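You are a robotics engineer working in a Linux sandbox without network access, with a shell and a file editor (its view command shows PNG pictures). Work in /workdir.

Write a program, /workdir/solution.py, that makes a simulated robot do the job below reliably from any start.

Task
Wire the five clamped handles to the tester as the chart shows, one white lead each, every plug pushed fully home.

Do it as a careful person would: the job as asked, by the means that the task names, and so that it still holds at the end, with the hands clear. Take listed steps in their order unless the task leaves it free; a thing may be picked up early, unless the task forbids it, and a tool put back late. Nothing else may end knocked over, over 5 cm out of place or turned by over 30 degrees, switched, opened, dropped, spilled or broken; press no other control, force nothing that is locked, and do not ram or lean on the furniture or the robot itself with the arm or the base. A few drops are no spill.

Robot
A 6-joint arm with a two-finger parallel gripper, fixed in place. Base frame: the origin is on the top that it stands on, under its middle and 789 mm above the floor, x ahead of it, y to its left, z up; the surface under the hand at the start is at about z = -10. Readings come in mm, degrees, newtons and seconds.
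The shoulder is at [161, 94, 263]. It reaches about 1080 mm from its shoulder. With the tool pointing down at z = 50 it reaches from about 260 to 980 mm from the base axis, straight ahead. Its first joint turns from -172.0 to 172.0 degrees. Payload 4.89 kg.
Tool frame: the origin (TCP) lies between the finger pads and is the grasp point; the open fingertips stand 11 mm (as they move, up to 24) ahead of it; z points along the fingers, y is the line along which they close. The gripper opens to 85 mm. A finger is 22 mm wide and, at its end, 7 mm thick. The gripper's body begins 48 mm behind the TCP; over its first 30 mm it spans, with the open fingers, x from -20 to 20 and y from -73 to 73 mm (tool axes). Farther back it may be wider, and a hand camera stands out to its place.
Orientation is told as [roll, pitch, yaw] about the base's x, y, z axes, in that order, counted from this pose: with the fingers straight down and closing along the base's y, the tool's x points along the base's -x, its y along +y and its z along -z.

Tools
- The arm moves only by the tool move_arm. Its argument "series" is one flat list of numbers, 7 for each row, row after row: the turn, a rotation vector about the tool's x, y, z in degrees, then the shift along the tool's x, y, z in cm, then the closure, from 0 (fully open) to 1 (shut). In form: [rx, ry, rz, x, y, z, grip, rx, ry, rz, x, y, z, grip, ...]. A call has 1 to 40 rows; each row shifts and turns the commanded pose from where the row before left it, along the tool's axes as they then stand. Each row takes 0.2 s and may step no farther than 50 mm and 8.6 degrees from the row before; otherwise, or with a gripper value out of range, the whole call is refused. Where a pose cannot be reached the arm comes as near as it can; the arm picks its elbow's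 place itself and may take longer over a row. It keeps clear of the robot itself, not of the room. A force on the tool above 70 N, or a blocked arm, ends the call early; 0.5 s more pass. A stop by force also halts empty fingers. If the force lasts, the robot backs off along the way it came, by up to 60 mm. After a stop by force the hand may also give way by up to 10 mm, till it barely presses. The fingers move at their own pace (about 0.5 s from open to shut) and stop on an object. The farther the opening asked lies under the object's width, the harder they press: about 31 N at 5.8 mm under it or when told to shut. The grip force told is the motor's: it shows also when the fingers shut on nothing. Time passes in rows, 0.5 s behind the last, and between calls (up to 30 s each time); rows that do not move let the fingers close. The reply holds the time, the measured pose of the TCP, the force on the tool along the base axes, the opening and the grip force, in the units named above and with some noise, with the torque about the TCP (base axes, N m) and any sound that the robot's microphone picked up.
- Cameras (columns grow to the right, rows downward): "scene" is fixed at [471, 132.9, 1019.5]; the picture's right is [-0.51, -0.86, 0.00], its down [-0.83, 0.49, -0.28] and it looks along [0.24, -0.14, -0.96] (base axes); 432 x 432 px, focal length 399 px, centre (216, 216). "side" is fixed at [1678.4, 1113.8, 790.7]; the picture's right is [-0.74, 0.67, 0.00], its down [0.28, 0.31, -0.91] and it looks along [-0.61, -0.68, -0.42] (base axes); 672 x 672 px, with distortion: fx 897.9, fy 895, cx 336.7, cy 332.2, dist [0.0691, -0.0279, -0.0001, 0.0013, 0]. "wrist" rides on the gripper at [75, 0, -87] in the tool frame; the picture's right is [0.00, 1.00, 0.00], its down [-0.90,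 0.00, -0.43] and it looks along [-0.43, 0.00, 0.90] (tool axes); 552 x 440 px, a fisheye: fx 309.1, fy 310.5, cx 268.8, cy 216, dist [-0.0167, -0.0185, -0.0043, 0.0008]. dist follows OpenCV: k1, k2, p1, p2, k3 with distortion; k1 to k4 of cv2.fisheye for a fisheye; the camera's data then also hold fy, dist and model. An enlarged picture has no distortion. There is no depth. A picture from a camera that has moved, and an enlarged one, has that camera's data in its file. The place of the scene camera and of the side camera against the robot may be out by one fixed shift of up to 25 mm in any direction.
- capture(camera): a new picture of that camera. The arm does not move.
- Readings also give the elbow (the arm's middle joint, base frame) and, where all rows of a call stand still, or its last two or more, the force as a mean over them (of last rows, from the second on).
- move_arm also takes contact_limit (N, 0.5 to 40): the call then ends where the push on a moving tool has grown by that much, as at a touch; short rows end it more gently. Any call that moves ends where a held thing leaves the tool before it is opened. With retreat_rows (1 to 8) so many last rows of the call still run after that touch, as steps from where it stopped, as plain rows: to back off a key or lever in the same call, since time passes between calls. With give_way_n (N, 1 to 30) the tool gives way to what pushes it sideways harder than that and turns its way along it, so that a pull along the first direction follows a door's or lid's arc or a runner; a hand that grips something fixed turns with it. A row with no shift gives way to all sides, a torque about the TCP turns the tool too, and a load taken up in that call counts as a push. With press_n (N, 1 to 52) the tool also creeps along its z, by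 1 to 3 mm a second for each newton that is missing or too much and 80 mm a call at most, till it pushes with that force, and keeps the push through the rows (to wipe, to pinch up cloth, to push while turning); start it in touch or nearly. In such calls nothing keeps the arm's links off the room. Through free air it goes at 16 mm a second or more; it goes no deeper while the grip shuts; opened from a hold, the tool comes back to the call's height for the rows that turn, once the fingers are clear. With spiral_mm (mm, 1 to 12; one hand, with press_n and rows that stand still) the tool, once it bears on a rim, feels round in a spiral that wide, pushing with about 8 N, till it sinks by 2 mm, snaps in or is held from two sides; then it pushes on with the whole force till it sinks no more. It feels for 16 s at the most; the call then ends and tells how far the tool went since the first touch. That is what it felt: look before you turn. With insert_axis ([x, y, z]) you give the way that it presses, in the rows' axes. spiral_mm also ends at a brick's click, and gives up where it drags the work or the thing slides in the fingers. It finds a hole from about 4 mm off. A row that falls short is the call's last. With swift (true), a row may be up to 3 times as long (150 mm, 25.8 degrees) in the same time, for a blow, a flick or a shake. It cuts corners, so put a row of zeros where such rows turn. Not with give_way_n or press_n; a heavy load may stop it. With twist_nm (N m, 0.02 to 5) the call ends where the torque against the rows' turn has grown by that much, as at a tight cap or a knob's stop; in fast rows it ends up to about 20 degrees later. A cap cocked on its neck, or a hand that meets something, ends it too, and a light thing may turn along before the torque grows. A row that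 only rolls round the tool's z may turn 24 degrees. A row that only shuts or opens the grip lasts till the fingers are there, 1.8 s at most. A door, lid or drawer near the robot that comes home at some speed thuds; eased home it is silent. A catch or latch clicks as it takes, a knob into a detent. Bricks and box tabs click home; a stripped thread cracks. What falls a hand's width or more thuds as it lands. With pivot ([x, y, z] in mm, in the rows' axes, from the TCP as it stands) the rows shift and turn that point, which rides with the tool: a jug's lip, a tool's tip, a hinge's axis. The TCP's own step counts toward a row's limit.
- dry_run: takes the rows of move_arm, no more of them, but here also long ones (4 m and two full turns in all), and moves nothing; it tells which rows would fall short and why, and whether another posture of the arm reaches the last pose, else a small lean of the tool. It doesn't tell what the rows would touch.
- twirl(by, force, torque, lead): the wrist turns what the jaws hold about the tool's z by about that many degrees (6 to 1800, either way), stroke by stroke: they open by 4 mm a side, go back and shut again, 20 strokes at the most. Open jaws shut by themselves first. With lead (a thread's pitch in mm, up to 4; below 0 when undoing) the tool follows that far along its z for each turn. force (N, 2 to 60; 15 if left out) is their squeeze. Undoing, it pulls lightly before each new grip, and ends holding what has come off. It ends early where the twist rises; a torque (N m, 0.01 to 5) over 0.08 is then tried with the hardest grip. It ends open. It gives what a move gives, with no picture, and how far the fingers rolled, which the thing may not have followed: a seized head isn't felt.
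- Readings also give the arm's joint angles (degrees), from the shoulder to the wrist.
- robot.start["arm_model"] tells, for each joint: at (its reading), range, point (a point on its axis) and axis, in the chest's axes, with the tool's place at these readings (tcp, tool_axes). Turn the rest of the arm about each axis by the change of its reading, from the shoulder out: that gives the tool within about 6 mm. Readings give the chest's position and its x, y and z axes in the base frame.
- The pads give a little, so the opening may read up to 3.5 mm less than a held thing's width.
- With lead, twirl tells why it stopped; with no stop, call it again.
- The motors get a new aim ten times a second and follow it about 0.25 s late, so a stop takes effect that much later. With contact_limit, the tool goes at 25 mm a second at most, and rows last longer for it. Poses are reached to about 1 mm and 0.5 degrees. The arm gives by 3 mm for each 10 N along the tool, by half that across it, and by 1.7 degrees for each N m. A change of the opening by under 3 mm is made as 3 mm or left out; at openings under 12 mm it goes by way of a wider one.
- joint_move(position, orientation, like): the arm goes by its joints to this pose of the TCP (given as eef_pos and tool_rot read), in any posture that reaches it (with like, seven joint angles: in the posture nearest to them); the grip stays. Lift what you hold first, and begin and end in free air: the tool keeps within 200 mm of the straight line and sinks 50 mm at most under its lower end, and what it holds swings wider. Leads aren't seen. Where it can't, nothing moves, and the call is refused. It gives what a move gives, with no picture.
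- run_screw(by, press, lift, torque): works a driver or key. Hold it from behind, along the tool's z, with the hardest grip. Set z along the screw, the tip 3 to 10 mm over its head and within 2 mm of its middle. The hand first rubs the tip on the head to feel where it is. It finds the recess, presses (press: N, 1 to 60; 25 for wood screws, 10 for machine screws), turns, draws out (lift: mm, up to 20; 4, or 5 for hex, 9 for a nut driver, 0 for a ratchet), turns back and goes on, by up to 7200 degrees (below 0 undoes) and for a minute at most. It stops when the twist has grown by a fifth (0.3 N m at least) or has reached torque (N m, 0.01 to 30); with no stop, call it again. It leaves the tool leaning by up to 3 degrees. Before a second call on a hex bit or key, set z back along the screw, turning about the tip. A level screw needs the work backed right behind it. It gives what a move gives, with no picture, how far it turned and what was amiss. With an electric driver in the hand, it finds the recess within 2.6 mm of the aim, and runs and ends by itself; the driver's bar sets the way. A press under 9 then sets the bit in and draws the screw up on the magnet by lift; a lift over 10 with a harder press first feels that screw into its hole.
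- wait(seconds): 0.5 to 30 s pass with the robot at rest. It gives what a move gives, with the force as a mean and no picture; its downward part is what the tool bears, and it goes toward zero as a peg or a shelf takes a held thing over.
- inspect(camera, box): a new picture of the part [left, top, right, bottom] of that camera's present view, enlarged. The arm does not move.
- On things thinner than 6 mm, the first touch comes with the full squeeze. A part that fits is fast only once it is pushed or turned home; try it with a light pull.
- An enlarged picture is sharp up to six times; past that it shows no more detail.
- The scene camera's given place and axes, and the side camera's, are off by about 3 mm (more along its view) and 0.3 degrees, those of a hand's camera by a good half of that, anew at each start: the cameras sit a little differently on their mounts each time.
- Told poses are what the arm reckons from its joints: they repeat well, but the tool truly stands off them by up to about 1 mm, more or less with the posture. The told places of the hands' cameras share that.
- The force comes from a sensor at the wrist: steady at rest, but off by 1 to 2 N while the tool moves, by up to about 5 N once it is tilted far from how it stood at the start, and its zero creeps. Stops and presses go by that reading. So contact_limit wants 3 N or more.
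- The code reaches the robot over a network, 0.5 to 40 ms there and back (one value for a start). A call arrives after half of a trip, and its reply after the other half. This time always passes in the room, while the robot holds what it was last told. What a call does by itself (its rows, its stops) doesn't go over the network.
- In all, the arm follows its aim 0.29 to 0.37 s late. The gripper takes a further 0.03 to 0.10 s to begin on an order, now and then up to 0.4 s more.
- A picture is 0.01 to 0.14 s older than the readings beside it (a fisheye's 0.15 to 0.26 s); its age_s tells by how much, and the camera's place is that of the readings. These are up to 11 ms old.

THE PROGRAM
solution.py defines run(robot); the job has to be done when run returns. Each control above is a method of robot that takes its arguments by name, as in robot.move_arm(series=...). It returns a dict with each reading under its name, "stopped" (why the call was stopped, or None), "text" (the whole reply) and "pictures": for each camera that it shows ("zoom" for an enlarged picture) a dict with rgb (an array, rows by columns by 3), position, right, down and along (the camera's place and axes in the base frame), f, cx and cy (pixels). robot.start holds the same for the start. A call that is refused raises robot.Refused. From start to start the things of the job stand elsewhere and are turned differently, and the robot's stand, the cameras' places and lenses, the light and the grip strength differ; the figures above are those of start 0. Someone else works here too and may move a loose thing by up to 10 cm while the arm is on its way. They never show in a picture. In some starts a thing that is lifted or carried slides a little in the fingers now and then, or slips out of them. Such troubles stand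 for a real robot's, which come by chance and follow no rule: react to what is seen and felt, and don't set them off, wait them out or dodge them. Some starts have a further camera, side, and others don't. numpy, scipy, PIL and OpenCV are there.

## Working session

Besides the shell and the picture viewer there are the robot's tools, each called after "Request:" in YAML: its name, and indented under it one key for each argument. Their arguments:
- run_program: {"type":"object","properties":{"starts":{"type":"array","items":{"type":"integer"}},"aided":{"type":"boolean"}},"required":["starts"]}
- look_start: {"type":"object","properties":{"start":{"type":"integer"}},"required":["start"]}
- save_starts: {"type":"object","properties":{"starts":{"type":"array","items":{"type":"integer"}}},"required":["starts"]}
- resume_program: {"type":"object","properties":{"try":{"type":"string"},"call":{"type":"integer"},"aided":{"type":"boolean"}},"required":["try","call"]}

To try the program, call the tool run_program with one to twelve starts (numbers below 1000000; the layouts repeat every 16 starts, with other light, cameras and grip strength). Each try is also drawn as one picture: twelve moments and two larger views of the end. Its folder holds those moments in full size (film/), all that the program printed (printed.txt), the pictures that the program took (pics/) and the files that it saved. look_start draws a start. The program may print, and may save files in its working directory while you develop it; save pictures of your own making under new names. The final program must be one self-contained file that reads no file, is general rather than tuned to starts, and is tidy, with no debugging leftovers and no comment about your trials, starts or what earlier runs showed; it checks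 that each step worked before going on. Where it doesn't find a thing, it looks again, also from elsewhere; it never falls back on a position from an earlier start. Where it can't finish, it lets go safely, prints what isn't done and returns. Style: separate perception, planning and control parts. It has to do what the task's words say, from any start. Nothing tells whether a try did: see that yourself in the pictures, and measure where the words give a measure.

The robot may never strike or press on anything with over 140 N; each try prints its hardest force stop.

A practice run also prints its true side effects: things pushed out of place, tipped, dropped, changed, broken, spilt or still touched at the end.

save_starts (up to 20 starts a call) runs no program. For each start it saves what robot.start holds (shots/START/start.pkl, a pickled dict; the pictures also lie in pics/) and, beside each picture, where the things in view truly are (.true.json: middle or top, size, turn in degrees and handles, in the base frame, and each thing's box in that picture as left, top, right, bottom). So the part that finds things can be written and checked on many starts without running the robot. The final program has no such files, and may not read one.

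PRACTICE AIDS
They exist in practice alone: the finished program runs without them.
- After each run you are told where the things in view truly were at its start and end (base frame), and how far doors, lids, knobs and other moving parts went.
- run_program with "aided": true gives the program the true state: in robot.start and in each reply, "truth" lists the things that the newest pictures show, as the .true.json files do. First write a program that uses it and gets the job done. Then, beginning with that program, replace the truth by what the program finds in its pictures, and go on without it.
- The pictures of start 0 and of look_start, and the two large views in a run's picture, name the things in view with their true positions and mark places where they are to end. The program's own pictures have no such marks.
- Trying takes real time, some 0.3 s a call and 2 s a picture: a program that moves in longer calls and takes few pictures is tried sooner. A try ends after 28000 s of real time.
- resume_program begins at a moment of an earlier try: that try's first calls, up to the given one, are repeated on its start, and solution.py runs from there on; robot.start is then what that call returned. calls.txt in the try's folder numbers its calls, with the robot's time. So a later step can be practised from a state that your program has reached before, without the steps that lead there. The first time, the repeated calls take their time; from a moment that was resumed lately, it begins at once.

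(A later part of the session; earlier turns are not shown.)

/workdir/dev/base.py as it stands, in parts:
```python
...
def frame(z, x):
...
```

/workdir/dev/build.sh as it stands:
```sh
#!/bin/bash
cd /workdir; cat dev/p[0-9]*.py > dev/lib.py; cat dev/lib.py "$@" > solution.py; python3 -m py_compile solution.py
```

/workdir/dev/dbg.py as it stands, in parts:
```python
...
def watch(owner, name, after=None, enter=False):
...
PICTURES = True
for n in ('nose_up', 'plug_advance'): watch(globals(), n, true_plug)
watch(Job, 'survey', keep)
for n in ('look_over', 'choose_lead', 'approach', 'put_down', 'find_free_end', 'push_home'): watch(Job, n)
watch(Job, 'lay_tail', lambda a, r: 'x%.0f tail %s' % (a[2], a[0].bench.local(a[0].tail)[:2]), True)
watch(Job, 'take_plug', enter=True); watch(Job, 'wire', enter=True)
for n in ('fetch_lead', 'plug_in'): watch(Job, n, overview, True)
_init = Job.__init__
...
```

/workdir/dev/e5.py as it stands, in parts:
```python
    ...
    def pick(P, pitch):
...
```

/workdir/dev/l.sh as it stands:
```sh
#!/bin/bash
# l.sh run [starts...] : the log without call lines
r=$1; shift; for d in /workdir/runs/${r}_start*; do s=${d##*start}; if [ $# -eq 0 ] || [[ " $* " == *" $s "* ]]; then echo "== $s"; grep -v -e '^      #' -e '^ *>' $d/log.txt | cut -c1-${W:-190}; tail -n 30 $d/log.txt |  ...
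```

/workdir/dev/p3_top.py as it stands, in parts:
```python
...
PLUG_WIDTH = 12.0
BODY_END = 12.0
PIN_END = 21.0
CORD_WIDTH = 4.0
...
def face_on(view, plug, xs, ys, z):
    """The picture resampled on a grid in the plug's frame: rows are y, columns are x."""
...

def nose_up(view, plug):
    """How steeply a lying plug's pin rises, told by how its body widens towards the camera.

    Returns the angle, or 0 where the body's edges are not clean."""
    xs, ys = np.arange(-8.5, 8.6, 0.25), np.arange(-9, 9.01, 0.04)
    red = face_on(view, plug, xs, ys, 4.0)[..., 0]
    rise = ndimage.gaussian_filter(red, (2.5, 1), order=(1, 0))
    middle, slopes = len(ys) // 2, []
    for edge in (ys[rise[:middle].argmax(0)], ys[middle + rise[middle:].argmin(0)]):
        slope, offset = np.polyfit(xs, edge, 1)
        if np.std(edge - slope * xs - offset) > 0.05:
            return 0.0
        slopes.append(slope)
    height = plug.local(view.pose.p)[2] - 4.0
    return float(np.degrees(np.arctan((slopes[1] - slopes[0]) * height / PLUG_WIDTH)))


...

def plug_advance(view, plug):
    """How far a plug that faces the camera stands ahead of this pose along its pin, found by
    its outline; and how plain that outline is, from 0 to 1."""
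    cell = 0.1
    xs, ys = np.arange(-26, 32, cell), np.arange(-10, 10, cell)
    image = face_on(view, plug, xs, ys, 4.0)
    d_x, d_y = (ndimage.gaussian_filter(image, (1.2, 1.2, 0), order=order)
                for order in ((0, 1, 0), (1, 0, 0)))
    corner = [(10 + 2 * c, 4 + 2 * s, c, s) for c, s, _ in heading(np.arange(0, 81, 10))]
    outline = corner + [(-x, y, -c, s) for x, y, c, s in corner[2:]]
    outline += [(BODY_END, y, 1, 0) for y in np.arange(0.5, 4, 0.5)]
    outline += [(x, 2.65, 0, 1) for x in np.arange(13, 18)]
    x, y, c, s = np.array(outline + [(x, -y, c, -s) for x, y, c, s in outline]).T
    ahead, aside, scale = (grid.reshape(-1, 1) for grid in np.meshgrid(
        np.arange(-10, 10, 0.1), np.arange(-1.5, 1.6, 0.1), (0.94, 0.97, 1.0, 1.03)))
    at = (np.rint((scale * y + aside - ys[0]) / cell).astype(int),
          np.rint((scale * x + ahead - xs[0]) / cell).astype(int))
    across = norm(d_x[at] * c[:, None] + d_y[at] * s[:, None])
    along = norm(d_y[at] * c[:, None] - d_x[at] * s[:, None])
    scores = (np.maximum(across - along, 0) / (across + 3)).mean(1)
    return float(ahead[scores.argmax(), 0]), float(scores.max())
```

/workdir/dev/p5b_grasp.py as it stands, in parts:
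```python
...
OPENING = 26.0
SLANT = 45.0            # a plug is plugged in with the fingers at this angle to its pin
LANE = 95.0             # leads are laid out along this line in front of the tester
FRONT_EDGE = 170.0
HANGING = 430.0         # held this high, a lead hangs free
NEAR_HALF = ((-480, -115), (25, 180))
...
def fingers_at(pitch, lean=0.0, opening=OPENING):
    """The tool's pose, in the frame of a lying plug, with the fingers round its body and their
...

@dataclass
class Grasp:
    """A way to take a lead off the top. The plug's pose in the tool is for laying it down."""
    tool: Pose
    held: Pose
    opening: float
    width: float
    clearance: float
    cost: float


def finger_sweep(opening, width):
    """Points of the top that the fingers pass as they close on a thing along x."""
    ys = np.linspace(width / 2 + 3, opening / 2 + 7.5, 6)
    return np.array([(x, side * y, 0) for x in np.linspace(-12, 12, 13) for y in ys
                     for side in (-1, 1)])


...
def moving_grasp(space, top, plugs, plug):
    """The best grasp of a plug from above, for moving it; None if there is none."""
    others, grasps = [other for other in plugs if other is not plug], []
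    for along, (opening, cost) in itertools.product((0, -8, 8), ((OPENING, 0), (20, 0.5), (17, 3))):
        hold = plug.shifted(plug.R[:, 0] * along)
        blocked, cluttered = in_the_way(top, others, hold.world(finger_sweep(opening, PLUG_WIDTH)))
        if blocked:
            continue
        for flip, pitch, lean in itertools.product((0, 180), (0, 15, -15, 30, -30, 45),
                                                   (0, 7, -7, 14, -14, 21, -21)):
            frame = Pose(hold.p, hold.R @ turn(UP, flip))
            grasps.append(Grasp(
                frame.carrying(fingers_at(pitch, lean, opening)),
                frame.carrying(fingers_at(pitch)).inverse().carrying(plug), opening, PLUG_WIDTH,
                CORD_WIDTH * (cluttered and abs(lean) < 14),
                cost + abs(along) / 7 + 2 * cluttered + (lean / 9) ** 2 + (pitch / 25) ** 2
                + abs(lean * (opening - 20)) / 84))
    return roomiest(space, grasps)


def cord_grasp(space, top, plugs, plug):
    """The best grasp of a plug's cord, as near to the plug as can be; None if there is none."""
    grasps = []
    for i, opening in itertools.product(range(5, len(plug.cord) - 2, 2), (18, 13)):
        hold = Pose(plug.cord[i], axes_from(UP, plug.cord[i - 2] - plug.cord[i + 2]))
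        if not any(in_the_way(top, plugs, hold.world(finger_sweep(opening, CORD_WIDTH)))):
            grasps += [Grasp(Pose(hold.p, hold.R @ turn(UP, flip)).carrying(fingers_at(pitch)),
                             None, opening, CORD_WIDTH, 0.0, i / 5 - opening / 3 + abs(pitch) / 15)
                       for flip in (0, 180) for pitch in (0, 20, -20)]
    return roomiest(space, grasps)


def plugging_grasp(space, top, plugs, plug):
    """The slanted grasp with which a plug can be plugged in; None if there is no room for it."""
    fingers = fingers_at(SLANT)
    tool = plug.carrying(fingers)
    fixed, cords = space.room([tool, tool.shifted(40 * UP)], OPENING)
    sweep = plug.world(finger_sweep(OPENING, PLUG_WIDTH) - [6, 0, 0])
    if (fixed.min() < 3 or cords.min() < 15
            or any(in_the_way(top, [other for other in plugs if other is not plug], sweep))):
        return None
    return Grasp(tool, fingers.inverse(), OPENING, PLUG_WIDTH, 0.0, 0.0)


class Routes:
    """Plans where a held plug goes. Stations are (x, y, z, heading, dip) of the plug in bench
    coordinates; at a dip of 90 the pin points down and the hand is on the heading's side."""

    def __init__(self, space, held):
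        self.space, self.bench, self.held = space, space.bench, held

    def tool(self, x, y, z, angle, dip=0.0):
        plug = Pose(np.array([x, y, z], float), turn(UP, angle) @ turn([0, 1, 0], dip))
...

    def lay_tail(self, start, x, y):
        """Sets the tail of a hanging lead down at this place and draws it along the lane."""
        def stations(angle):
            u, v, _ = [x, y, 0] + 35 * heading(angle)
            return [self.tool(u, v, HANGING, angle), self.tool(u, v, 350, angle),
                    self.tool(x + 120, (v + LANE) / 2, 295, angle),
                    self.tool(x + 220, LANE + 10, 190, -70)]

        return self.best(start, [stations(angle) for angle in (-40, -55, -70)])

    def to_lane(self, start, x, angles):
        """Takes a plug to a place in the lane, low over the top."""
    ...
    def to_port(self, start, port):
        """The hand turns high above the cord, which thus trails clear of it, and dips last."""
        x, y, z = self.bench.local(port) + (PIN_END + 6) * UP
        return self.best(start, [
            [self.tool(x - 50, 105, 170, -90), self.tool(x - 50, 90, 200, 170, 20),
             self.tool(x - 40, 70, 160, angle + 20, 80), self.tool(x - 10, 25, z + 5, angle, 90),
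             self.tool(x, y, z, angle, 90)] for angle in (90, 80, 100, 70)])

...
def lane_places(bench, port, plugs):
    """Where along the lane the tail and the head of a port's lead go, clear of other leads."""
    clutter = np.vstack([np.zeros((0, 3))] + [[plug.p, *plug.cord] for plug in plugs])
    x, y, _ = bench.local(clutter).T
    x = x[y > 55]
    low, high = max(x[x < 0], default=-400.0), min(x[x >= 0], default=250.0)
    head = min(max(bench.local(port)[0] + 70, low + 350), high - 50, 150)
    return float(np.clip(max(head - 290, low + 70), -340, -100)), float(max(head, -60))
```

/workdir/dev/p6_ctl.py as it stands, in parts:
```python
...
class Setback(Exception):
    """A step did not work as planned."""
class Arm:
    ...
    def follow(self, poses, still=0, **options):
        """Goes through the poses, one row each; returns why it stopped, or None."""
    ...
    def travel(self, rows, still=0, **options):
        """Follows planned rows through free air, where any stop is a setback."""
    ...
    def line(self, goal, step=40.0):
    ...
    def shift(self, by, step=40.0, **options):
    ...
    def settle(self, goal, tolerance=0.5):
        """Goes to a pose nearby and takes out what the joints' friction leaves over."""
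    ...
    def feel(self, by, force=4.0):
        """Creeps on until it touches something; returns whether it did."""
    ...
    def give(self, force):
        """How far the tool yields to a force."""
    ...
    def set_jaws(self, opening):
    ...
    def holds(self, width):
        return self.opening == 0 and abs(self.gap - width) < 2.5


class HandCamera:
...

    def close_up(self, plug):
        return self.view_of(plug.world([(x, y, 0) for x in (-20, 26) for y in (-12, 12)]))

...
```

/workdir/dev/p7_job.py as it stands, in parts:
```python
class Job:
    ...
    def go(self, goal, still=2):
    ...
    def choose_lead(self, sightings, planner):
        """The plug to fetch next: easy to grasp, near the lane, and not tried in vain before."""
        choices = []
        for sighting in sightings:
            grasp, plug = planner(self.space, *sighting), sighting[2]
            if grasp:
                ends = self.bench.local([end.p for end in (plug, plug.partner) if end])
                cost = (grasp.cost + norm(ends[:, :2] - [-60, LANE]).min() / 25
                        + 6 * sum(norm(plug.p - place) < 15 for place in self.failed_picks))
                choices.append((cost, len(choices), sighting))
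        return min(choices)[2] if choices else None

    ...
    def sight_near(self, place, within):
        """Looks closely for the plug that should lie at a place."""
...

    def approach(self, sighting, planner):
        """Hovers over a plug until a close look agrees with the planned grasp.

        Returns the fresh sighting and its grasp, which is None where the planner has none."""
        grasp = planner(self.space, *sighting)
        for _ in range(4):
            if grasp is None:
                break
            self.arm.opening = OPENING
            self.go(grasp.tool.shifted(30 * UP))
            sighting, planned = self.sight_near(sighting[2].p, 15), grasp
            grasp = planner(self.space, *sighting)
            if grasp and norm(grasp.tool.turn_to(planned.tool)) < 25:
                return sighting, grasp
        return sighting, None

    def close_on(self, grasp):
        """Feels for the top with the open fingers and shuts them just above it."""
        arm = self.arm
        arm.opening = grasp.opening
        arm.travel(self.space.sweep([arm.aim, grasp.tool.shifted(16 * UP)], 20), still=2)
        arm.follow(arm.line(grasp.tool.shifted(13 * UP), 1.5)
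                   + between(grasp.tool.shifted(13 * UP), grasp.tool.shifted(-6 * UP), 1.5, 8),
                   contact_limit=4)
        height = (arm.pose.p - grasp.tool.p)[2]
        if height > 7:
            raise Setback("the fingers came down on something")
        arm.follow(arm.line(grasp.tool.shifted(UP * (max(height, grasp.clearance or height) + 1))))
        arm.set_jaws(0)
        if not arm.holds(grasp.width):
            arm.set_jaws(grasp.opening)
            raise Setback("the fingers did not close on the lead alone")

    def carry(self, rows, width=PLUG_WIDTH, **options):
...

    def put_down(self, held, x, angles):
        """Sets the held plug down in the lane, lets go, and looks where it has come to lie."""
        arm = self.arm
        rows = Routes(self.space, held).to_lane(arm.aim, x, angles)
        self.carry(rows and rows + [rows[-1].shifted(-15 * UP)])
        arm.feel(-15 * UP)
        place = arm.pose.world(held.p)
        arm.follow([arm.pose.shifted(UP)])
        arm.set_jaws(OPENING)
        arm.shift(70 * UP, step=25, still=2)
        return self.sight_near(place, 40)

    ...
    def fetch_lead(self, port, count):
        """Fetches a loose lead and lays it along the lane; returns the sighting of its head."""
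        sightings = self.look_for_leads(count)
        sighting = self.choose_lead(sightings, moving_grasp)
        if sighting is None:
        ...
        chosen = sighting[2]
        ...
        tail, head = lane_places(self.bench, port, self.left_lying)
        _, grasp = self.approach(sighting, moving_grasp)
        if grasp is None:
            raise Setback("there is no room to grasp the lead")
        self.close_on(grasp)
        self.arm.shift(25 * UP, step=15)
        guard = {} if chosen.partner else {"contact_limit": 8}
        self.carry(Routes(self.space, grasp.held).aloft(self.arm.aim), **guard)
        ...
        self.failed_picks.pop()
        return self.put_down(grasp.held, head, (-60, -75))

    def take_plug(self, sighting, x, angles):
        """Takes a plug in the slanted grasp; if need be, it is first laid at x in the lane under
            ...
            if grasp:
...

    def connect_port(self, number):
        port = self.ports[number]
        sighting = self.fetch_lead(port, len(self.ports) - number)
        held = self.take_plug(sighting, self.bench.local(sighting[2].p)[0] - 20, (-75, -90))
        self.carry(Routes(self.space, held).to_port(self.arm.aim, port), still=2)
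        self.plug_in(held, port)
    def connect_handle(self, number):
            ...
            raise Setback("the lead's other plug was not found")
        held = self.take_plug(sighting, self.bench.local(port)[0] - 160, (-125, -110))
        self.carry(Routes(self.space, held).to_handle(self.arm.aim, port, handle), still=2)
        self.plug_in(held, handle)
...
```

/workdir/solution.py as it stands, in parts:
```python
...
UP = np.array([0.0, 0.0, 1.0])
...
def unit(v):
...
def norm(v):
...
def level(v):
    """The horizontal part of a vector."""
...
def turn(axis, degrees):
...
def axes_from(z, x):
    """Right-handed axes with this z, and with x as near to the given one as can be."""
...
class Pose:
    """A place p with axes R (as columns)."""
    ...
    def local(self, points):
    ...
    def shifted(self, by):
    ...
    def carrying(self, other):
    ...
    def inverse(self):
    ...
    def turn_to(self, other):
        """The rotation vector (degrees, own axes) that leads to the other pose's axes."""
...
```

```bash
cd /workdir
python3 - <<'E'
p='dev/p3_top.py'; s=open(p).read()
a=s.index("def nose_up"); b=s.index("def plug_advance")
s=s[:a]+'''def nose_up(view, plug, width):
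    """How steeply a plug's pin rises against this pose, told by how its body widens towards
    the camera. None where the body's edges are not clean."""
    xs, ys = np.arange(-8, 8.1, 0.25), width / 2 + np.arange(-2, 1.2, 0.04)
    edges = []
    for side in (-1, 1):
        red = face_on(view, plug, xs, side * ys, 4.0)[..., 0]
        edges.append(ys[ndimage.gaussian_filter(np.log(red + 5), (2.5, 1), order=(1, 0)).argmin(0)])
    widths = edges[0] + edges[1]
    slope, middle = np.polyfit(xs, widths, 1)
    if np.std(widths - slope * xs - middle) > 0.07:
        return None
    height = plug.local(view.pose.p)[2] - 4.0
    return float(np.degrees(np.arctan(slope * height / middle)))


def resting(plug, angle):
    """The pose of a plug that lies with its pin raised by that angle."""
    lift = 10 * abs(np.sin(np.radians(angle)))
    return Pose(plug.p + lift * UP, plug.R @ turn([0, 1, 0], -angle))


'''+s[b:]
s=s.replace('''    """How far a plug that faces the camera stands ahead of this pose along its pin, found by
    its outline; and how plain that outline is, from 0 to 1."""''','''    """How far a plug that faces the camera stands off this pose, in its own axes, found by
    its outline; and how plain that outline is, from 0 to 1."""''')
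s=s.replace("    return float(ahead[scores.argmax(), 0]), float(scores.max())","    best = scores.argmax()\n    return np.array([ahead[best, 0], aside[best, 0], 0.0]), float(scores[best])")
s=s.replace("def plug_advance","def plug_offset")
open(p,'w').write(s)

p='dev/p5b_grasp.py'; s=open(p).read()
a=s.index("@dataclass\nclass Grasp"); b=s.index("def finger_sweep")
s=s[:a]+'''@dataclass
class Grasp:
    """A way to take a lead off the top."""
    tool: Pose
    held: Pose          # of the plug or the piece of cord, in the tool
    pitch: float
    opening: float
    width: float
    clearance: float    # how far above the top the fingers shut
    cost: float

    @property
    def facing_camera(self):
        return self.held.R[0, 0] > 0


'''+s[b:]
s=s.replace('''                frame.carrying(fingers_at(pitch)).inverse().carrying(plug), opening, PLUG_WIDTH,
                CORD_WIDTH * (cluttered and abs(lean) < 14),''','''                frame.carrying(fingers_at(pitch)).inverse().carrying(plug), pitch, opening,
                PLUG_WIDTH, CORD_WIDTH * (cluttered and abs(lean) < 14),''')
s=s.replace("                + abs(lean * (opening - 20)) / 84))","                + abs(lean * (opening - 20)) / 84 + flip / 20))")
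s=s.replace('''            grasps += [Grasp(Pose(hold.p, hold.R @ turn(UP, flip)).carrying(fingers_at(pitch)),
                             None, opening, CORD_WIDTH, 0.0, i / 5 - opening / 3 + abs(pitch) / 15)
''','''            grasps += [Grasp(Pose(hold.p, hold.R @ turn(UP, flip)).carrying(fingers_at(pitch)),
                             fingers_at(pitch).inverse(), pitch, opening, CORD_WIDTH, 0.0,
                             i / 5 - opening / 3 + abs(pitch) / 15)
''')
a=s.index("def plugging_grasp"); b=s.index("class Routes")
s=s[:a]+s[b:]
s=s.replace("(PIN_END + 6) * UP","(PIN_END + HOVER) * UP").replace("FRONT_EDGE = 170.0\n","HOVER = 12.0            # a pin is brought this close over its socket before it is aimed\n")
open(p,'w').write(s)

p='dev/p6_ctl.py'; s=open(p).read()
s=s.replace("        return self.opening == 0 and abs(self.gap - width) < 2.5",'''        """Whether the jaws are shut on a thing this wide, be it across its corners."""
        return self.opening == 0 and width - 2.5 < self.gap < 1.45 * width''')
s=s.replace("for x in (-20, 26) for y in (-12, 12)","for x in (-16, ahead) for y in (-12, 12)").replace("def close_up(self, plug):","def close_up(self, plug, ahead=26):")
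open(p,'w').write(s)

p='dev/p7_job.py'; s=open(p).read()
a=s.index("    def put_down"); b=s.index("    def lay_tail")
s=s[:a]+'''    def set_down(self, held, x, angles):
        """Sets what the hand holds down in the lane; returns its pose there."""
        arm = self.arm
        rows = Routes(self.space, held).to_lane(arm.aim, x, angles)
        self.carry(rows and rows + [rows[-1].shifted(-15 * UP)])
        arm.feel(-15 * UP)
        arm.follow([arm.pose.shifted(0.5 * UP)])
        pose = rows[-1].carrying(held)
        return pose.shifted(UP * (PLUG_WIDTH / 2 - self.bench.local(pose.p)[2]))

    def release(self):
        self.arm.set_jaws(OPENING)
        self.arm.shift(70 * UP, step=25, still=2)

'''+s[b:]
s=s.replace('''        """Fetches a loose lead and lays it along the lane; returns the sighting of its head."""''','''        """Fetches a loose lead, lays it along the lane and takes its head in the slanted grip."""''')
s=s.replace('''        _, grasp = self.approach(sighting, moving_grasp)
        if grasp is None:
            raise Setback("there is no room to grasp the lead")
        self.close_on(grasp)
        self.arm.shift(25 * UP, step=15)
''','''        grasp = self.pick(sighting, moving_grasp)
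''')
s=s.replace("        return self.put_down(grasp.held, head, (-60, -75))","        return self.regrip(grasp, head, (-70, -85))")
a=s.index("    def approach"); b=s.index("    def close_on")
s=s[:a]+'''    def pick(self, sighting, planner):
        """Hovers over a lead until a close look agrees with the planned grasp, and takes it."""
        grasp = planner(self.space, *sighting)
        for _ in range(4):
            if grasp is None:
                break
            self.arm.opening = OPENING
            self.go(grasp.tool.shifted(30 * UP))
            sighting, planned = self.sight_near(sighting[2].p, 15), grasp
            grasp = planner(self.space, *sighting)
            if grasp and norm(grasp.tool.turn_to(planned.tool)) < 25:
                self.close_on(grasp)
                self.arm.shift(24 * UP, step=15)
                return grasp
        raise Setback("there is no room to grasp the lead")

'''+s[b:]
a=s.index("    def take_plug"); b=s.index("    def connect_port")
s=s[:a]+'''    def regrip(self, grasp, x, angles):
        """Changes to the slanted grip: the plug rests in the lane, caged by the loosened jaws,
        while the hand leans back. Returns the plug's pose in the tool."""
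        arm = self.arm
        plug = self.set_down(grasp.held, x, angles)
        if not grasp.facing_camera:
            self.release()
            grasp = self.pick(self.sight_near(plug.p, 45), moving_grasp)
            plug = self.set_down(grasp.held, x, angles)
        if not grasp.facing_camera:
            self.release()
            raise Setback("the plug does not stay turned")
        pitch, tilt = grasp.pitch, 0.0
        for _ in range(3):
            slant = np.clip(SLANT - tilt, 30, 56)
            arm.set_jaws(arm.gap + 3.7)
            arm.travel([plug.carrying(fingers_at(angle)).shifted(3 * UP)
                        for angle in np.linspace(pitch, slant, 2 + int(abs(slant - pitch) / 6))])
            arm.feel(-8 * UP)
            arm.follow([arm.pose.shifted(UP)])
            arm.set_jaws(0)
            if not arm.holds(PLUG_WIDTH):
                break
            pitch, plug = slant, arm.pose.shifted(-UP).carrying(fingers_at(slant).inverse())
            view = self.camera.close_up(plug)
            offset, plainness = plug_offset(view, plug)
            tilt = nose_up(view, plug.shifted(plug.R @ offset), arm.gap) or 0.0
            plug = plug.shifted(plug.R[:, 0] * offset[0])
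            if abs(offset[0]) < 4 and abs(pitch + tilt - SLANT) < 16:
                lying = resting(plug, tilt).shifted(UP * max(arm.gap - PLUG_WIDTH, 0) / 2)
                held = arm.pose.inverse().carrying(lying)
                arm.shift(40 * UP, step=15)
                return held
        self.release()
        raise Setback("the plug did not stay between the fingers")

    # ---- plugging in -----------------------------------------------------------------

    def push_home(self, rest, top):
        """Pushes ever harder while yielding sideways, unless the pin stays on the socket's
        rim. Returns how far the hand has sunk under the height top, and whether it snapped."""
        arm, heard, push, sunk = self.arm, len(self.arm.sounds), 4.0, 0.0
        for _ in range(24):
            sunk, before = top - arm.pose.p[2], sunk
            snapped = any("snap" in sound for sound in arm.sounds[heard:])
            force = arm.force - rest
            centred = norm(level(force)) < 2 + 0.1 * force[2]
            on_rim = centred and force[2] > 14 + 14 * sunk and sunk - before < 0.15
            if on_rim or force[2] > (20 if snapped else 52):
                break
            push = min(max(push, force[2]) + (8 if sunk > 2 else 4 * centred), 60)
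            arm.follow(arm.line(arm.aim.shifted(arm.give(force - push * UP)), 1.5), still=1)
        arm.follow(arm.line(arm.pose, 5), still=1)
        return sunk, snapped

    def plug_in(self, held, socket):
        """Plugs in the held plug, which hovers over the socket, and backs away from it."""
        arm = self.arm
        plug = arm.pose.carrying(held)
        offset, _ = plug_offset(self.camera.close_up(plug, PIN_END + HOVER + 6), plug)
        held = held.shifted(held.R[:, 0] * offset[0])
        outward = unit(level(plug.R[:, 2]))
        for miss in (0, -2.5, 2.5, -5, 5):
            over = Pose(socket + miss * outward + (PIN_END + 4) * UP, axes_from(outward, -UP))
            arm.settle(over.carrying(held.inverse()))
            rest = arm.force
            arm.feel(-12 * UP)
            top = max(arm.pose.p[2], over.carrying(held.inverse()).p[2] - 6)
            sunk, snapped = self.push_home(rest, top)
            if sunk > 2.5 or snapped:
                break
            arm.shift(6 * UP)
        else:
            raise Setback("the pin did not find the socket")
        if not snapped:
            arm.set_jaws(20)
            arm.set_jaws(0)
            sunk, snapped = self.push_home(rest, top)
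        arm.set_jaws(OPENING)
        arm.shift(20 * outward + 8 * UP, step=12, still=2)
        home = Pose(socket + BODY_END * UP, over.R)
        offset, _ = plug_offset(self.camera.close_up(home), home)
        arm.shift(40 * outward + 25 * UP, step=20)
        return snapped, sunk, offset

'''+s[b:]
s=s.replace('''        sighting = self.fetch_lead(port, len(self.ports) - number)
        held = self.take_plug(sighting, self.bench.local(sighting[2].p)[0] - 20, (-75, -90))
''','''        held = self.fetch_lead(port, len(self.ports) - number)
''')
s=s.replace('''        held = self.take_plug(sighting, self.bench.local(port)[0] - 160, (-125, -110))
''','''        grasp = self.pick(sighting, moving_grasp)
        held = self.regrip(grasp, self.bench.local(port)[0] - 140, (-135, -120))
''')
s=s.replace('''norm(ends[:, :2] - [-60, LANE]).min() / 25
''','''norm(ends[:, :2] - [-30, LANE]).min() / 25
                        - 12 * (np.abs(ends[:, 0]).min() < 165)
''')
open(p,'w').write(s)
p='dev/p5b_grasp.py'; s=open(p).read()
s=s.replace("    x = x[y > 55]\n","    x = x[(y > 55) & (np.abs(x) > 165)]\n")
open(p,'w').write(s)

p='dev/dbg.py'; s=open(p).read()
s=s.replace("'plug_advance'","'plug_offset'").replace("'approach', 'put_down', ","'pick', ").replace("'take_plug'","'regrip'").replace("('fetch_lead', 'plug_in')","('plug_in',)")
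s=s.replace("watch(Job, 'wire', enter=True)","watch(Job, 'wire', enter=True); watch(Job, 'connect_handle', enter=True)")
open(p,'w').write(s)
E
dev/build.sh dev/dbg.py; python3 -m pyflakes solution.py 2>/dev/null | head
```

```text
(no output)
```

Request:
run_program:
  starts: [32,33,36,39]
  aided: true

```text
start 32: the program ran to its end; ended at 550 s after 316 calls; force stops 0; side effects: none; picture: runs/012_start32/film.png
truly, at the start (base frame, mm): white lead middle [1053.0, 20.0, -7.0]; white plug middle [1012.0, 134.0, -3.0], turned -154.0 degrees; white plug middle [1017.0, 99.0, -3.0], turned -172.0 degrees; white lead middle [1014.0, -43.0, -7.0]; white plug middle [1001.0, 72.0, -3.0], turned -172.0 degrees; white plug middle [922.0, 7.0, -3.0], turned -109.0 degrees; white lead middle [919.0, 2.0, -5.0]; white plug middle [908.0, 120.0, -3.0], turned -149.0 degrees; white plug middle [836.0, 71.0, -3.0], turned -169.0 degrees; white lead middle [442.0, -88.0, -7.0]; white plug middle [467.0, 3.0, -3.0], turned -145.0 degrees; white plug middle [409.0, 10.0, -3.0], turned -174.0 degrees; white lead middle [338.0, 11.0, -6.0]; white plug middle [452.0, 50.0, -3.0], turned 119.0 degrees; white plug middle [392.0, 81.0, -3.0], turned 133.0 degrees
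truly, at the end (base frame, mm): white lead middle [1053.0, 20.0, -7.0]; white plug middle [1012.0, 134.0, -3.0], turned -154.0 degrees; white plug middle [1017.0, 99.0, -3.0], turned -172.0 degrees; white lead middle [1014.0, -43.0, -7.0]; white plug middle [1001.0, 72.0, -3.0], turned -172.0 degrees; white plug middle [922.0, 7.0, -3.0], turned -109.0 degrees; white lead middle [919.0, 2.0, -5.0]; white plug middle [908.0, 120.0, -3.0], turned -149.0 degrees; white plug middle [836.0, 71.0, -3.0], turned -169.0 degrees; white lead middle [685.0, 46.0, 30.0]; white plug middle [727.0, -15.0, 58.0], turned -86.0 degrees; white plug middle [560.0, 71.0, -3.0], turned -39.0 degrees; white lead middle [756.0, 24.0, 46.0]; white plug middle [785.0, -11.0, 53.0], turned -176.0 degrees; white plug middle [695.0, -56.0, 10.0], turned 178.0 degrees
lead 2: the lead's tail would not lie in the lane
lead 2: a plug does not lie where it was expected
lead 2: the plug did not stay between the fingers
Not done: too many setbacks

start 33: the program ran to its end; ended at 461 s after 313 calls; force stops 0; side effects: none; picture: runs/012_start33/film.png
truly, at the start (base frame, mm): white lead middle [681.0, -787.0, -3.0]; white plug middle [772.0, -755.0, 0.0], turned 137.0 degrees; white plug middle [762.0, -701.0, 0.0], turned 138.0 degrees; white lead middle [632.0, -687.0, -2.0]; white plug middle [741.0, -642.0, 0.0], turned 103.0 degrees; white plug middle [693.0, -612.0, 0.0], turned 122.0 degrees; white lead middle [569.0, -684.0, -1.0]; white plug middle [632.0, -631.0, 1.0], turned 118.0 degrees; white plug middle [658.0, -609.0, 0.0], turned 117.0 degrees; white lead middle [238.0, -373.0, -3.0]; white plug middle [329.0, -309.0, 0.0], turned 122.0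 degrees; white plug middle [287.0, -303.0, 0.0], turned 148.0 degrees; white lead middle [107.0, -369.0, -4.0]; white plug middle [183.0, -322.0, 0.0], turned 145.0 degrees; white plug middle [174.0, -266.0, 0.0], turned 121.0 degrees
truly, at the end (base frame, mm): white lead middle [681.0, -787.0, -3.0]; white plug middle [772.0, -755.0, 0.0], turned 137.0 degrees; white plug middle [762.0, -701.0, 0.0], turned 138.0 degrees; white lead middle [494.0, -482.0, 33.0]; white plug middle [465.0, -547.0, 56.0], turned 132.0 degrees; white plug middle [424.0, -361.0, 1.0], turned 47.0 degrees; white lead middle [551.0, -602.0, 50.0]; white plug middle [629.0, -615.0, 5.0], turned -117.0 degrees; white plug middle [650.0, -591.0, 5.0], turned -100.0 degrees; white lead middle [476.0, -565.0, 166.0]; white plug middle [507.0, -589.0, 61.0], turned 133.0 degrees; white plug middle [391.0, -616.0, 191.0], turned 133.0 degrees; white lead middle [107.0, -369.0, -4.0]; white plug middle [183.0, -322.0, 0.0], turned 145.0 degrees; white plug middle [174.0, -266.0, 0.0], turned 121.0 degrees
lead 2: the fingers came down on something
lead 2: the plug did not stay between the fingers
lead 2: the plug did not stay between the fingers
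Not done: too many setbacks

start 36: the program ran to its end; ended at 606 s after 342 calls; force stops 0; side effects: none; picture: runs/012_start36/film.png
truly, at the start (base frame, mm): white lead middle [1044.0, -83.0, 3.0]; white plug middle [1075.0, 22.0, 6.0], turned 172.0 degrees; white plug middle [1036.0, 23.0, 6.0], turned 174.0 degrees; white lead middle [1002.0, -68.0, 3.0]; white plug middle [994.0, 40.0, 6.0], turned -170.0 degrees; white plug middle [956.0, 30.0, 6.0], turned -164.0 degrees; white lead middle [853.0, -45.0, 2.0]; white plug middle [868.0, 43.0, 6.0], turned 153.0 degrees; white plug middle [868.0, 64.0, 6.0], turned 136.0 degrees; white lead middle [416.0, -65.0, 2.0]; white plug middle [458.0, -3.0, 6.0], turned -137.0 degrees; white plug middle [407.0, 59.0, 6.0], turned -174.0 degrees; white lead middle [351.0, -206.0, 2.0]; white plug middle [431.0, -144.0, 6.0], turned 107.0 degrees; white plug middle [331.0, -85.0, 6.0], turned -180.0 degrees
truly, at the end (base frame, mm): white lead middle [964.0, -51.0, 2.0]; white plug middle [1070.0, 27.0, 6.0], turned 132.0 degrees; white plug middle [892.0, 56.0, 6.0], turned -157.0 degrees; white lead middle [811.0, 47.0, 13.0]; white plug middle [909.0, 1.0, 10.0], turned 44.0 degrees; white plug middle [893.0, 27.0, 10.0], turned 43.0 degrees; white lead middle [854.0, -45.0, 2.0]; white plug middle [869.0, 44.0, 6.0], turned 154.0 degrees; white plug middle [867.0, 64.0, 6.0], turned 139.0 degrees; white lead middle [763.0, -45.0, 185.0]; white plug middle [789.0, -45.0, 62.0], turned -81.0 degrees; white plug middle [730.0, -145.0, 197.0], turned -173.0 degrees; white lead middle [745.0, 19.0, 47.0]; white plug middle [614.0, 79.0, 6.0], turned -98.0 degrees; white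 plug middle [728.0, -44.0, 67.0], turned -177.0 degrees
lead 2: the lead's tail would not lie in the lane
lead 2: the lead's tail would not lie in the lane
lead 2: the plug did not stay between the fingers
Not done: too many setbacks

start 39: the program ran to its end; ended at 466 s after 302 calls; force stops 1, the hardest at 70 N; side effects: none; picture: runs/012_start39/film.png
truly, at the start (base frame, mm): white lead middle [1062.0, -9.0, -6.0]; white plug middle [1061.0, 95.0, -3.0], turned -155.0 degrees; white plug middle [1041.0, 83.0, -4.0], turned -165.0 degrees; white lead middle [970.0, 78.0, -7.0]; white plug middle [1031.0, 176.0, -4.0], turned 168.0 degrees; white plug middle [981.0, 178.0, -4.0], turned 156.0 degrees; white lead middle [942.0, 104.0, -4.0]; white plug middle [888.0, 200.0, -4.0], turned -127.0 degrees; white plug middle [835.0, 147.0, -4.0], turned -127.0 degrees; white lead middle [373.0, -9.0, -7.0]; white plug middle [450.0, 68.0, -4.0], turned 145.0 degrees; white plug middle [417.0, 90.0, -4.0], turned 146.0 degrees; white lead middle [443.0, 91.0, -1.0]; white plug middle [399.0, 195.0, -4.0], turned 167.0 degrees; white plug middle [382.0, 140.0, -4.0], turned -109.0 degrees
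truly, at the end (base frame, mm): white lead middle [1062.0, -9.0, -6.0]; white plug middle [1061.0, 95.0, -3.0], turned -155.0 degrees; white plug middle [1041.0, 83.0, -4.0], turned -165.0 degrees; white lead middle [970.0, 78.0, -7.0]; white plug middle [1031.0, 176.0, -4.0], turned 168.0 degrees; white plug middle [981.0, 178.0, -4.0], turned 159.0 degrees; white lead middle [731.0, 16.0, 129.0]; white plug middle [730.0, -41.0, 183.0], turned -88.0 degrees; white plug middle [786.0, 64.0, 53.0], turned 2.0 degrees; white lead middle [373.0, -9.0, -7.0]; white plug middle [450.0, 68.0, -4.0], turned 145.0 degrees; white plug middle [417.0, 90.0, -4.0], turned 146.0 degrees; white lead middle [679.0, 45.0, 159.0]; white plug middle [726.0, 61.0, 52.0], turned -178.0 degrees; white plug middle [611.0, -43.0, 191.0], turned 150.0 degrees
lead 1: the plug did not stay between the fingers
lead 1: the plug did not stay between the fingers
lead 2: the plug did not stay between the fingers
lead 2: the plug did not stay between the fingers
lead 2: the lead slipped out of the fingers
Not done: too many setbacks
```

```bash
cd /workdir && W=120 dev/l.sh 012 32 39 | grep -v -e look_over -e '^lead' -e choose_lead
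```

```text
== 32
<survey @11 None [  60.8  -60.2  121.4 -120.6    0.3] [-1.1 -0.4 -0.3] 
 <pick @24 Grasp(z[ 0.  0. -1.] w12 o26 c0 cost0.0)  
 <lay_tail @28 None x-157 tail [-171.6  130.5] 
  <plug_offset @37 ([ 6.  -0.7  0. ] 0.63) TRUE [5.8 0.2 0.8] tilt 82 
  <nose_up @37 None TRUE [-0.2  0.9  0.8] tilt 82 
  <plug_offset @43 ([ 1.9 -0.4  0. ] 0.64) TRUE [0.8 0.2 1. ] tilt 82 
  <nose_up @43 None TRUE [-1.1  0.6  1. ] tilt 82 
 <regrip @44 Pose([-1.5 -0.  25.9] 45.0)  
  <plug_offset @46 ([-0.1  0.3  0. ] 0.66) TRUE [ 0.1 -0.3  2.3] tilt 1 
  <push_home @54 (8.20 True)  
  <plug_offset @57 ([-2.2  0.1  0. ] 0.58) TRUE [-1.1 -0.   0.4] tilt 0 
 <plug_in @58 (True 8.20 [-2.2  0.1  0. ])  
  <find_free_end @63 P(-14,107 h132 c36)  
  <pick @70 Grasp(z[ 0.  0. -1.] w12 o26 c0 cost0.0)  
   <plug_offset @79 ([ 3.8 -0.1  0. ] 0.60) TRUE [ 2.9 -0.3  5.8] tilt 103 
   <nose_up @79 None TRUE [-0.9 -0.2  5.8] tilt 103 
  <regrip @80 Pose([-0.1  0.  27.2] 45.0)  
   <plug_offset @82 ([-0.8  0.4  0. ] 0.53) TRUE [-0.7  1.1  5.3] tilt 14 
   <push_home @91 (0.00 False)  
   <push_home @100 (0.10 False)  
   <push_home @116 (18.80 False)  
   <push_home @143 (159.20 False)  
   <plug_offset @146 ([-10.   -1.5   0. ] 0.00) TRUE [ 132.    60.7 -103.1] tilt 0 
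  <plug_in @147 (False 159.20 [-10.   -1.5   0. ])  
 <connect_handle @149 None  
<wire @149 None  
 <pick @162 Grasp(z[ 0.1 -0.2 -1. ] w12 o26 c0 cost1.0)  
 !!SETBACK lay_tail @173 the lead's tail would not lie in the lane
 !!SETBACK pick @191 a plug does not lie where it was expected
 <pick @208 Grasp(z[ 0.  0. -1.] w12 o26 c0 cost0.0)  
 <lay_tail @211 None x-164 tail [-170.2   66.9] 
  <plug_offset @220 ([-1.7 -0.4  0. ] 0.67) TRUE [-0.4  0.1  4. ] tilt 105 
  <nose_up @220 None TRUE [1.3 0.5 4. ] tilt 105 
 <regrip @221 Pose([-4.   0.  23.3] 45.0)  
  <plug_offset @223 ([1.2 0.2 0. ] 0.65) TRUE [ 2.3 -0.3  3.9] tilt 15 
  <push_home @235 (0.10 False)  
  <push_home @244 (0.10 False)  
  <push_home @257 (0.20 False)  
  <push_home @272 (10.60 False)  
  <push_home @284 (10.90 False)  
  <plug_offset @287 ([-7.  -0.7  0. ] 0.37) TRUE [-5.9 -1.3 -1.9] tilt 7 
 <plug_in @288 (False 10.90 [-7.  -0.7  0. ])  
  <find_free_end @293 P(-159,90 h-172 c168)  
  <pick @300 Grasp(z[ 0.5  0.1 -0.9] w12 o26 c0 cost2.0)  
  !!SETBACK regrip @310 the plug did not stay between the fingers
!!SETBACK wire @314 too many setbacks
Not done: too many setbacks
      #314 t550.1 r842 n3  [-5
== 39
<survey @11 None [  60.6  -60.9  121.4 -121.6   -0.2] [-1.5 -0.  -0.8] 
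 <pick @24 Grasp(z[ 0.  0. -1.] w12 o26 c0 cost0.0)  
 <lay_tail @27 None x-140 tail [-147.5  121.9] 
 !!SETBACK regrip @37 the plug did not stay between the fingers
 <pick @54 Grasp(z[ 0.  0. -1.] w12 o26 c0 cost0.0)  
 <lay_tail @57 None x-140 tail [-164.3  103.9] 
  <plug_offset @66 ([2.  0.2 0. ] 0.66) TRUE [ 2.5 -0.3  1.1] tilt 81 
  <nose_up @66 None TRUE [ 0.5 -0.5  1.1] tilt 81 
 <regrip @67 Pose([-1.5 -0.  26. ] 45.0)  
  <plug_offset @69 ([-0.6  0.   0. ] 0.65) TRUE [0.  0.4 0.1] tilt 6 
  <push_home @86 (10.00 True)  
  <plug_offset @89 ([-1.8  1.5  0. ] 0.49) TRUE [-1.4  2.5  0.6] tilt 4 
 <plug_in @90 (True 10.00 [-1.8  1.5  0. ])  
  <find_free_end @95 P(-95,107 h168 c105)  
  <pick @102 Grasp(z[ 0.3 -0.1 -1. ] w12 o26 c0 cost0.5)  
  !!SETBACK regrip @112 the plug did not stay between the fingers
  <find_free_end @119 P(-23,99 h-151 c33)  
  <pick @126 Grasp(z[-0.2 -0.1 -1. ] w12 o26 c0 cost0.4)  
   <plug_offset @135 ([6.1 1.1 0. ] 0.60) TRUE [ 7.8  0.1 -0.2] tilt 90 
   <nose_up @135 None TRUE [ 1.7 -1.  -0.2] tilt 90 
   <plug_offset @141 ([2.5 0.4 0. ] 0.61) TRUE [2.8 0.3 0.3] tilt 90 
   <nose_up @141 None TRUE [ 0.3 -0.1  0.3] tilt 90 
  <regrip @142 Pose([-1.1  0.  26.3] 45.0)  
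   <plug_offset @144 ([-1.1  0.1  0. ] 0.53) TRUE [ 0.6 -0.4  0.4] tilt 1 
   <push_home @158 (9.30 True)  
   <plug_offset @161 ([ 0.3 -1.5  0. ] 0.50) TRUE [ 1.8 -1.2 -0.6] tilt 1 
  <plug_in @162 (True 9.30 [ 0.3 -1.5  0. ])  
 <connect_handle @164 None  
<wire @164 None  
 <pick @177 Grasp(z[ 0.  0. -1.] w12 o26 c0 cost0.0)  
 <lay_tail @181 None x-141 tail [-155.6  102.1] 
  <plug_offset @190 ([ 1.3 -0.2  0. ] 0.66) TRUE [ 1.8 -0.4  0.2] tilt 87 
  <nose_up @190 None TRUE [ 0.5 -0.2  0.2] tilt 87 
 <regrip @191 Pose([-2.   0.  25.5] 45.0)  
  <plug_offset @193 ([-0.7  0.   0. ] 0.64) TRUE [ 0.8 -0.1  0.7] tilt 3 
  <push_home @209 (7.80 True)  
  <plug_offset @212 ([-2.4  0.8  0. ] 0.61) TRUE [-0.4  0.8  0.3] tilt 4 
 <plug_in @213 (True 7.80 [-2.4  0.8  0. ])  
  <find_free_end @218 P(-131,131 h134 c150)  
  <pick @225 Grasp(z[ 0.  0. -1.] w12 o26 c0 cost0.0)  
   <plug_offset @234 ([9.9 0.2 0. ] 0.43) TRUE [12.4  0.5  0.2] tilt 90 
   <nose_up @234 None TRUE [2.5 0.3 0.2] tilt 90 
  !!SETBACK regrip @241 the plug did not stay between the fingers
  <find_free_end @248 P(-98,83 h-170 c108)  
  <pick @255 Grasp(z[-0.2 -0.3 -0.9] w12 o20 c0 cost3.9)  
   <plug_offset @264 ([ 9.6 -1.5  0. ] 0.25) TRUE [12.5 -0.9 -1. ] tilt 90 
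   <nose_up @264 None TRUE [ 2.9  0.6 -1. ] tilt 90 
  !!SETBACK regrip @271 the plug did not stay between the fingers
  <find_free_end @278 P(-100,103 h-177 c105)  
  <pick @285 Grasp(z[ 0.  -0.1 -1. ] w12 o26 c0 cost1.1)  
   <plug_offset @294 ([-3.5  1.4  0. ] 0.24) TRUE [13.7 -0.5 -1.2] tilt 90 
   <nose_up @294 None TRUE [17.2 -1.9 -1.2] tilt 90 
  <regrip @295 Pose([-5.3  0.  22.1] 45.0)  
 !!SETBACK connect_handle @296 the lead slipped out of the fingers
!!SETBACK wire @300 too many setbacks
Not done: too many setbacks
      #300 t465.8 r657 n2  [ -
```

```bash
cd /workdir/runs && python3 ../dev/m.py ../v/a.png 6 266 012_start32/s{037,043,079,082,220,223,287}*pkl 012_start39/s{066,135,141,144,161,234,264,294}*pkl 012_start39/s{038,162,297}*side*pkl 012_start39/s163*pkl 2>&1 | tail -1; ls 012_start39/*side* 012_start33/*side* 012_start36/*side* 012_start32/*side*| tr '\n' ' ' | sed 's/_side_overview.pkl//g; s/012_start//g'; grep -E '#(2[89]|3[0-7]|296|297|298|299|300) ' 012_start39/log.txt | cut -c7-220; grep -n '70' 012_start39/log.txt | grep stopped | grep -v touch
```

```text
AttributeError: 'NoneType' object has no attribute 'shape'
32/s059 32/s148 32/s174 32/s192 32/s289 32/s311 32/s315 33/s079 33/s162 33/s174 33/s250 33/s278 33/s308 33/s312 36/s055 36/s136 36/s163 36/s196 36/s302 36/s337 36/s341 39/s038 39/s091 39/s113 39/s163 39/s214 39/s242 39/s272 39/s297 39/s301 #28 t50.8 r62 n7  [150.2  94.6  32.4] F [ 0.7 -0.6  0.6] g 12.0 J6 -110.6
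#29 t52.8 r65 n10 4.0 [150.   94.3  26.1] F [ 0.6 -0.   1.5] g 12.0 J6 -110.6 stopped in row 8: touch
#30 t53.6 r66 n1  [150.   94.4  26.1] F [ 0.5 -0.1  1. ] g 12.0 J6 -110.6
#31 t54.6 r68 n1  [150.   94.4  26.1] F [0.5 0.1 0.9] g 15.2 J6 -110.6
#32 t57.1 r73 n9  [145.3 110.1  27.9] F [ 1.8 -1.8 -1.5] g 15.6 J6 -98.8
#33 t58.4 r76 n6 4.0 [144.9 110.3  25.8] F [ 1.3 -1.4  0. ] g 15.6 J6 -98.8 stopped in row 4: touch
#34 t59.2 r77 n1  [144.8 110.4  26.7] F [ 1.5 -1.  -0.9] g 15.2 J6 -98.8
#35 t60.3 r79 n1  [145.4 110.5  28.8] F [ 1.1  0.5 -0.5] g 0.0 J6 -98.8 stopped in row 1: the force on the tool passed its limit at 70 N (the readings are from after the stop)
#36 t61.3 r81 n1  [145.4 110.5  28.7] F [ 1.7 -0.6 -1.4] g 26.0 J6 -98.8
#37 t63.0 r82 n5  [145.3 109.5  98.3] F [ 1.3 -1.1 -2.2] g 26.0 J6 -98.9
#296 t463.4 r652 n24  [ -59.8 -123.7  232.6] F [-2.1 -2.6 17.4] g 1.2 J6 -138.4
#299 t464.8 r656 n1  [ -59.8 -123.7  232.5] F [-1.3 -1.   2.3] g 26.0 J6 -138.3
#300 t465.8 r657 n2  [ -60.6 -143.4  249.4] F [-1.3  0.4  2.1] g 26.0 J6 -139.5
33:      #35 t60.3 r79 n1  [145.4 110.5  28.8] F [ 1.1  0.5 -0.5] g 0.0 J6 -98.8 stopped in row 1: the force on the tool passed its limit at 70 N (the readings are from after the stop)
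```

```bash
cd /workdir/runs && python3 ../dev/m.py ../v/a.png 6 266 012_start32/s{037,043,079,082,220,223,287}*pkl 012_start39/s{066,135,141,144,161,234,264,294,038,163,297}*pkl 012_start33/s{162,250,308}*pkl 012_start36/s{136,163,337}*pkl
```

```text
(no output)
```

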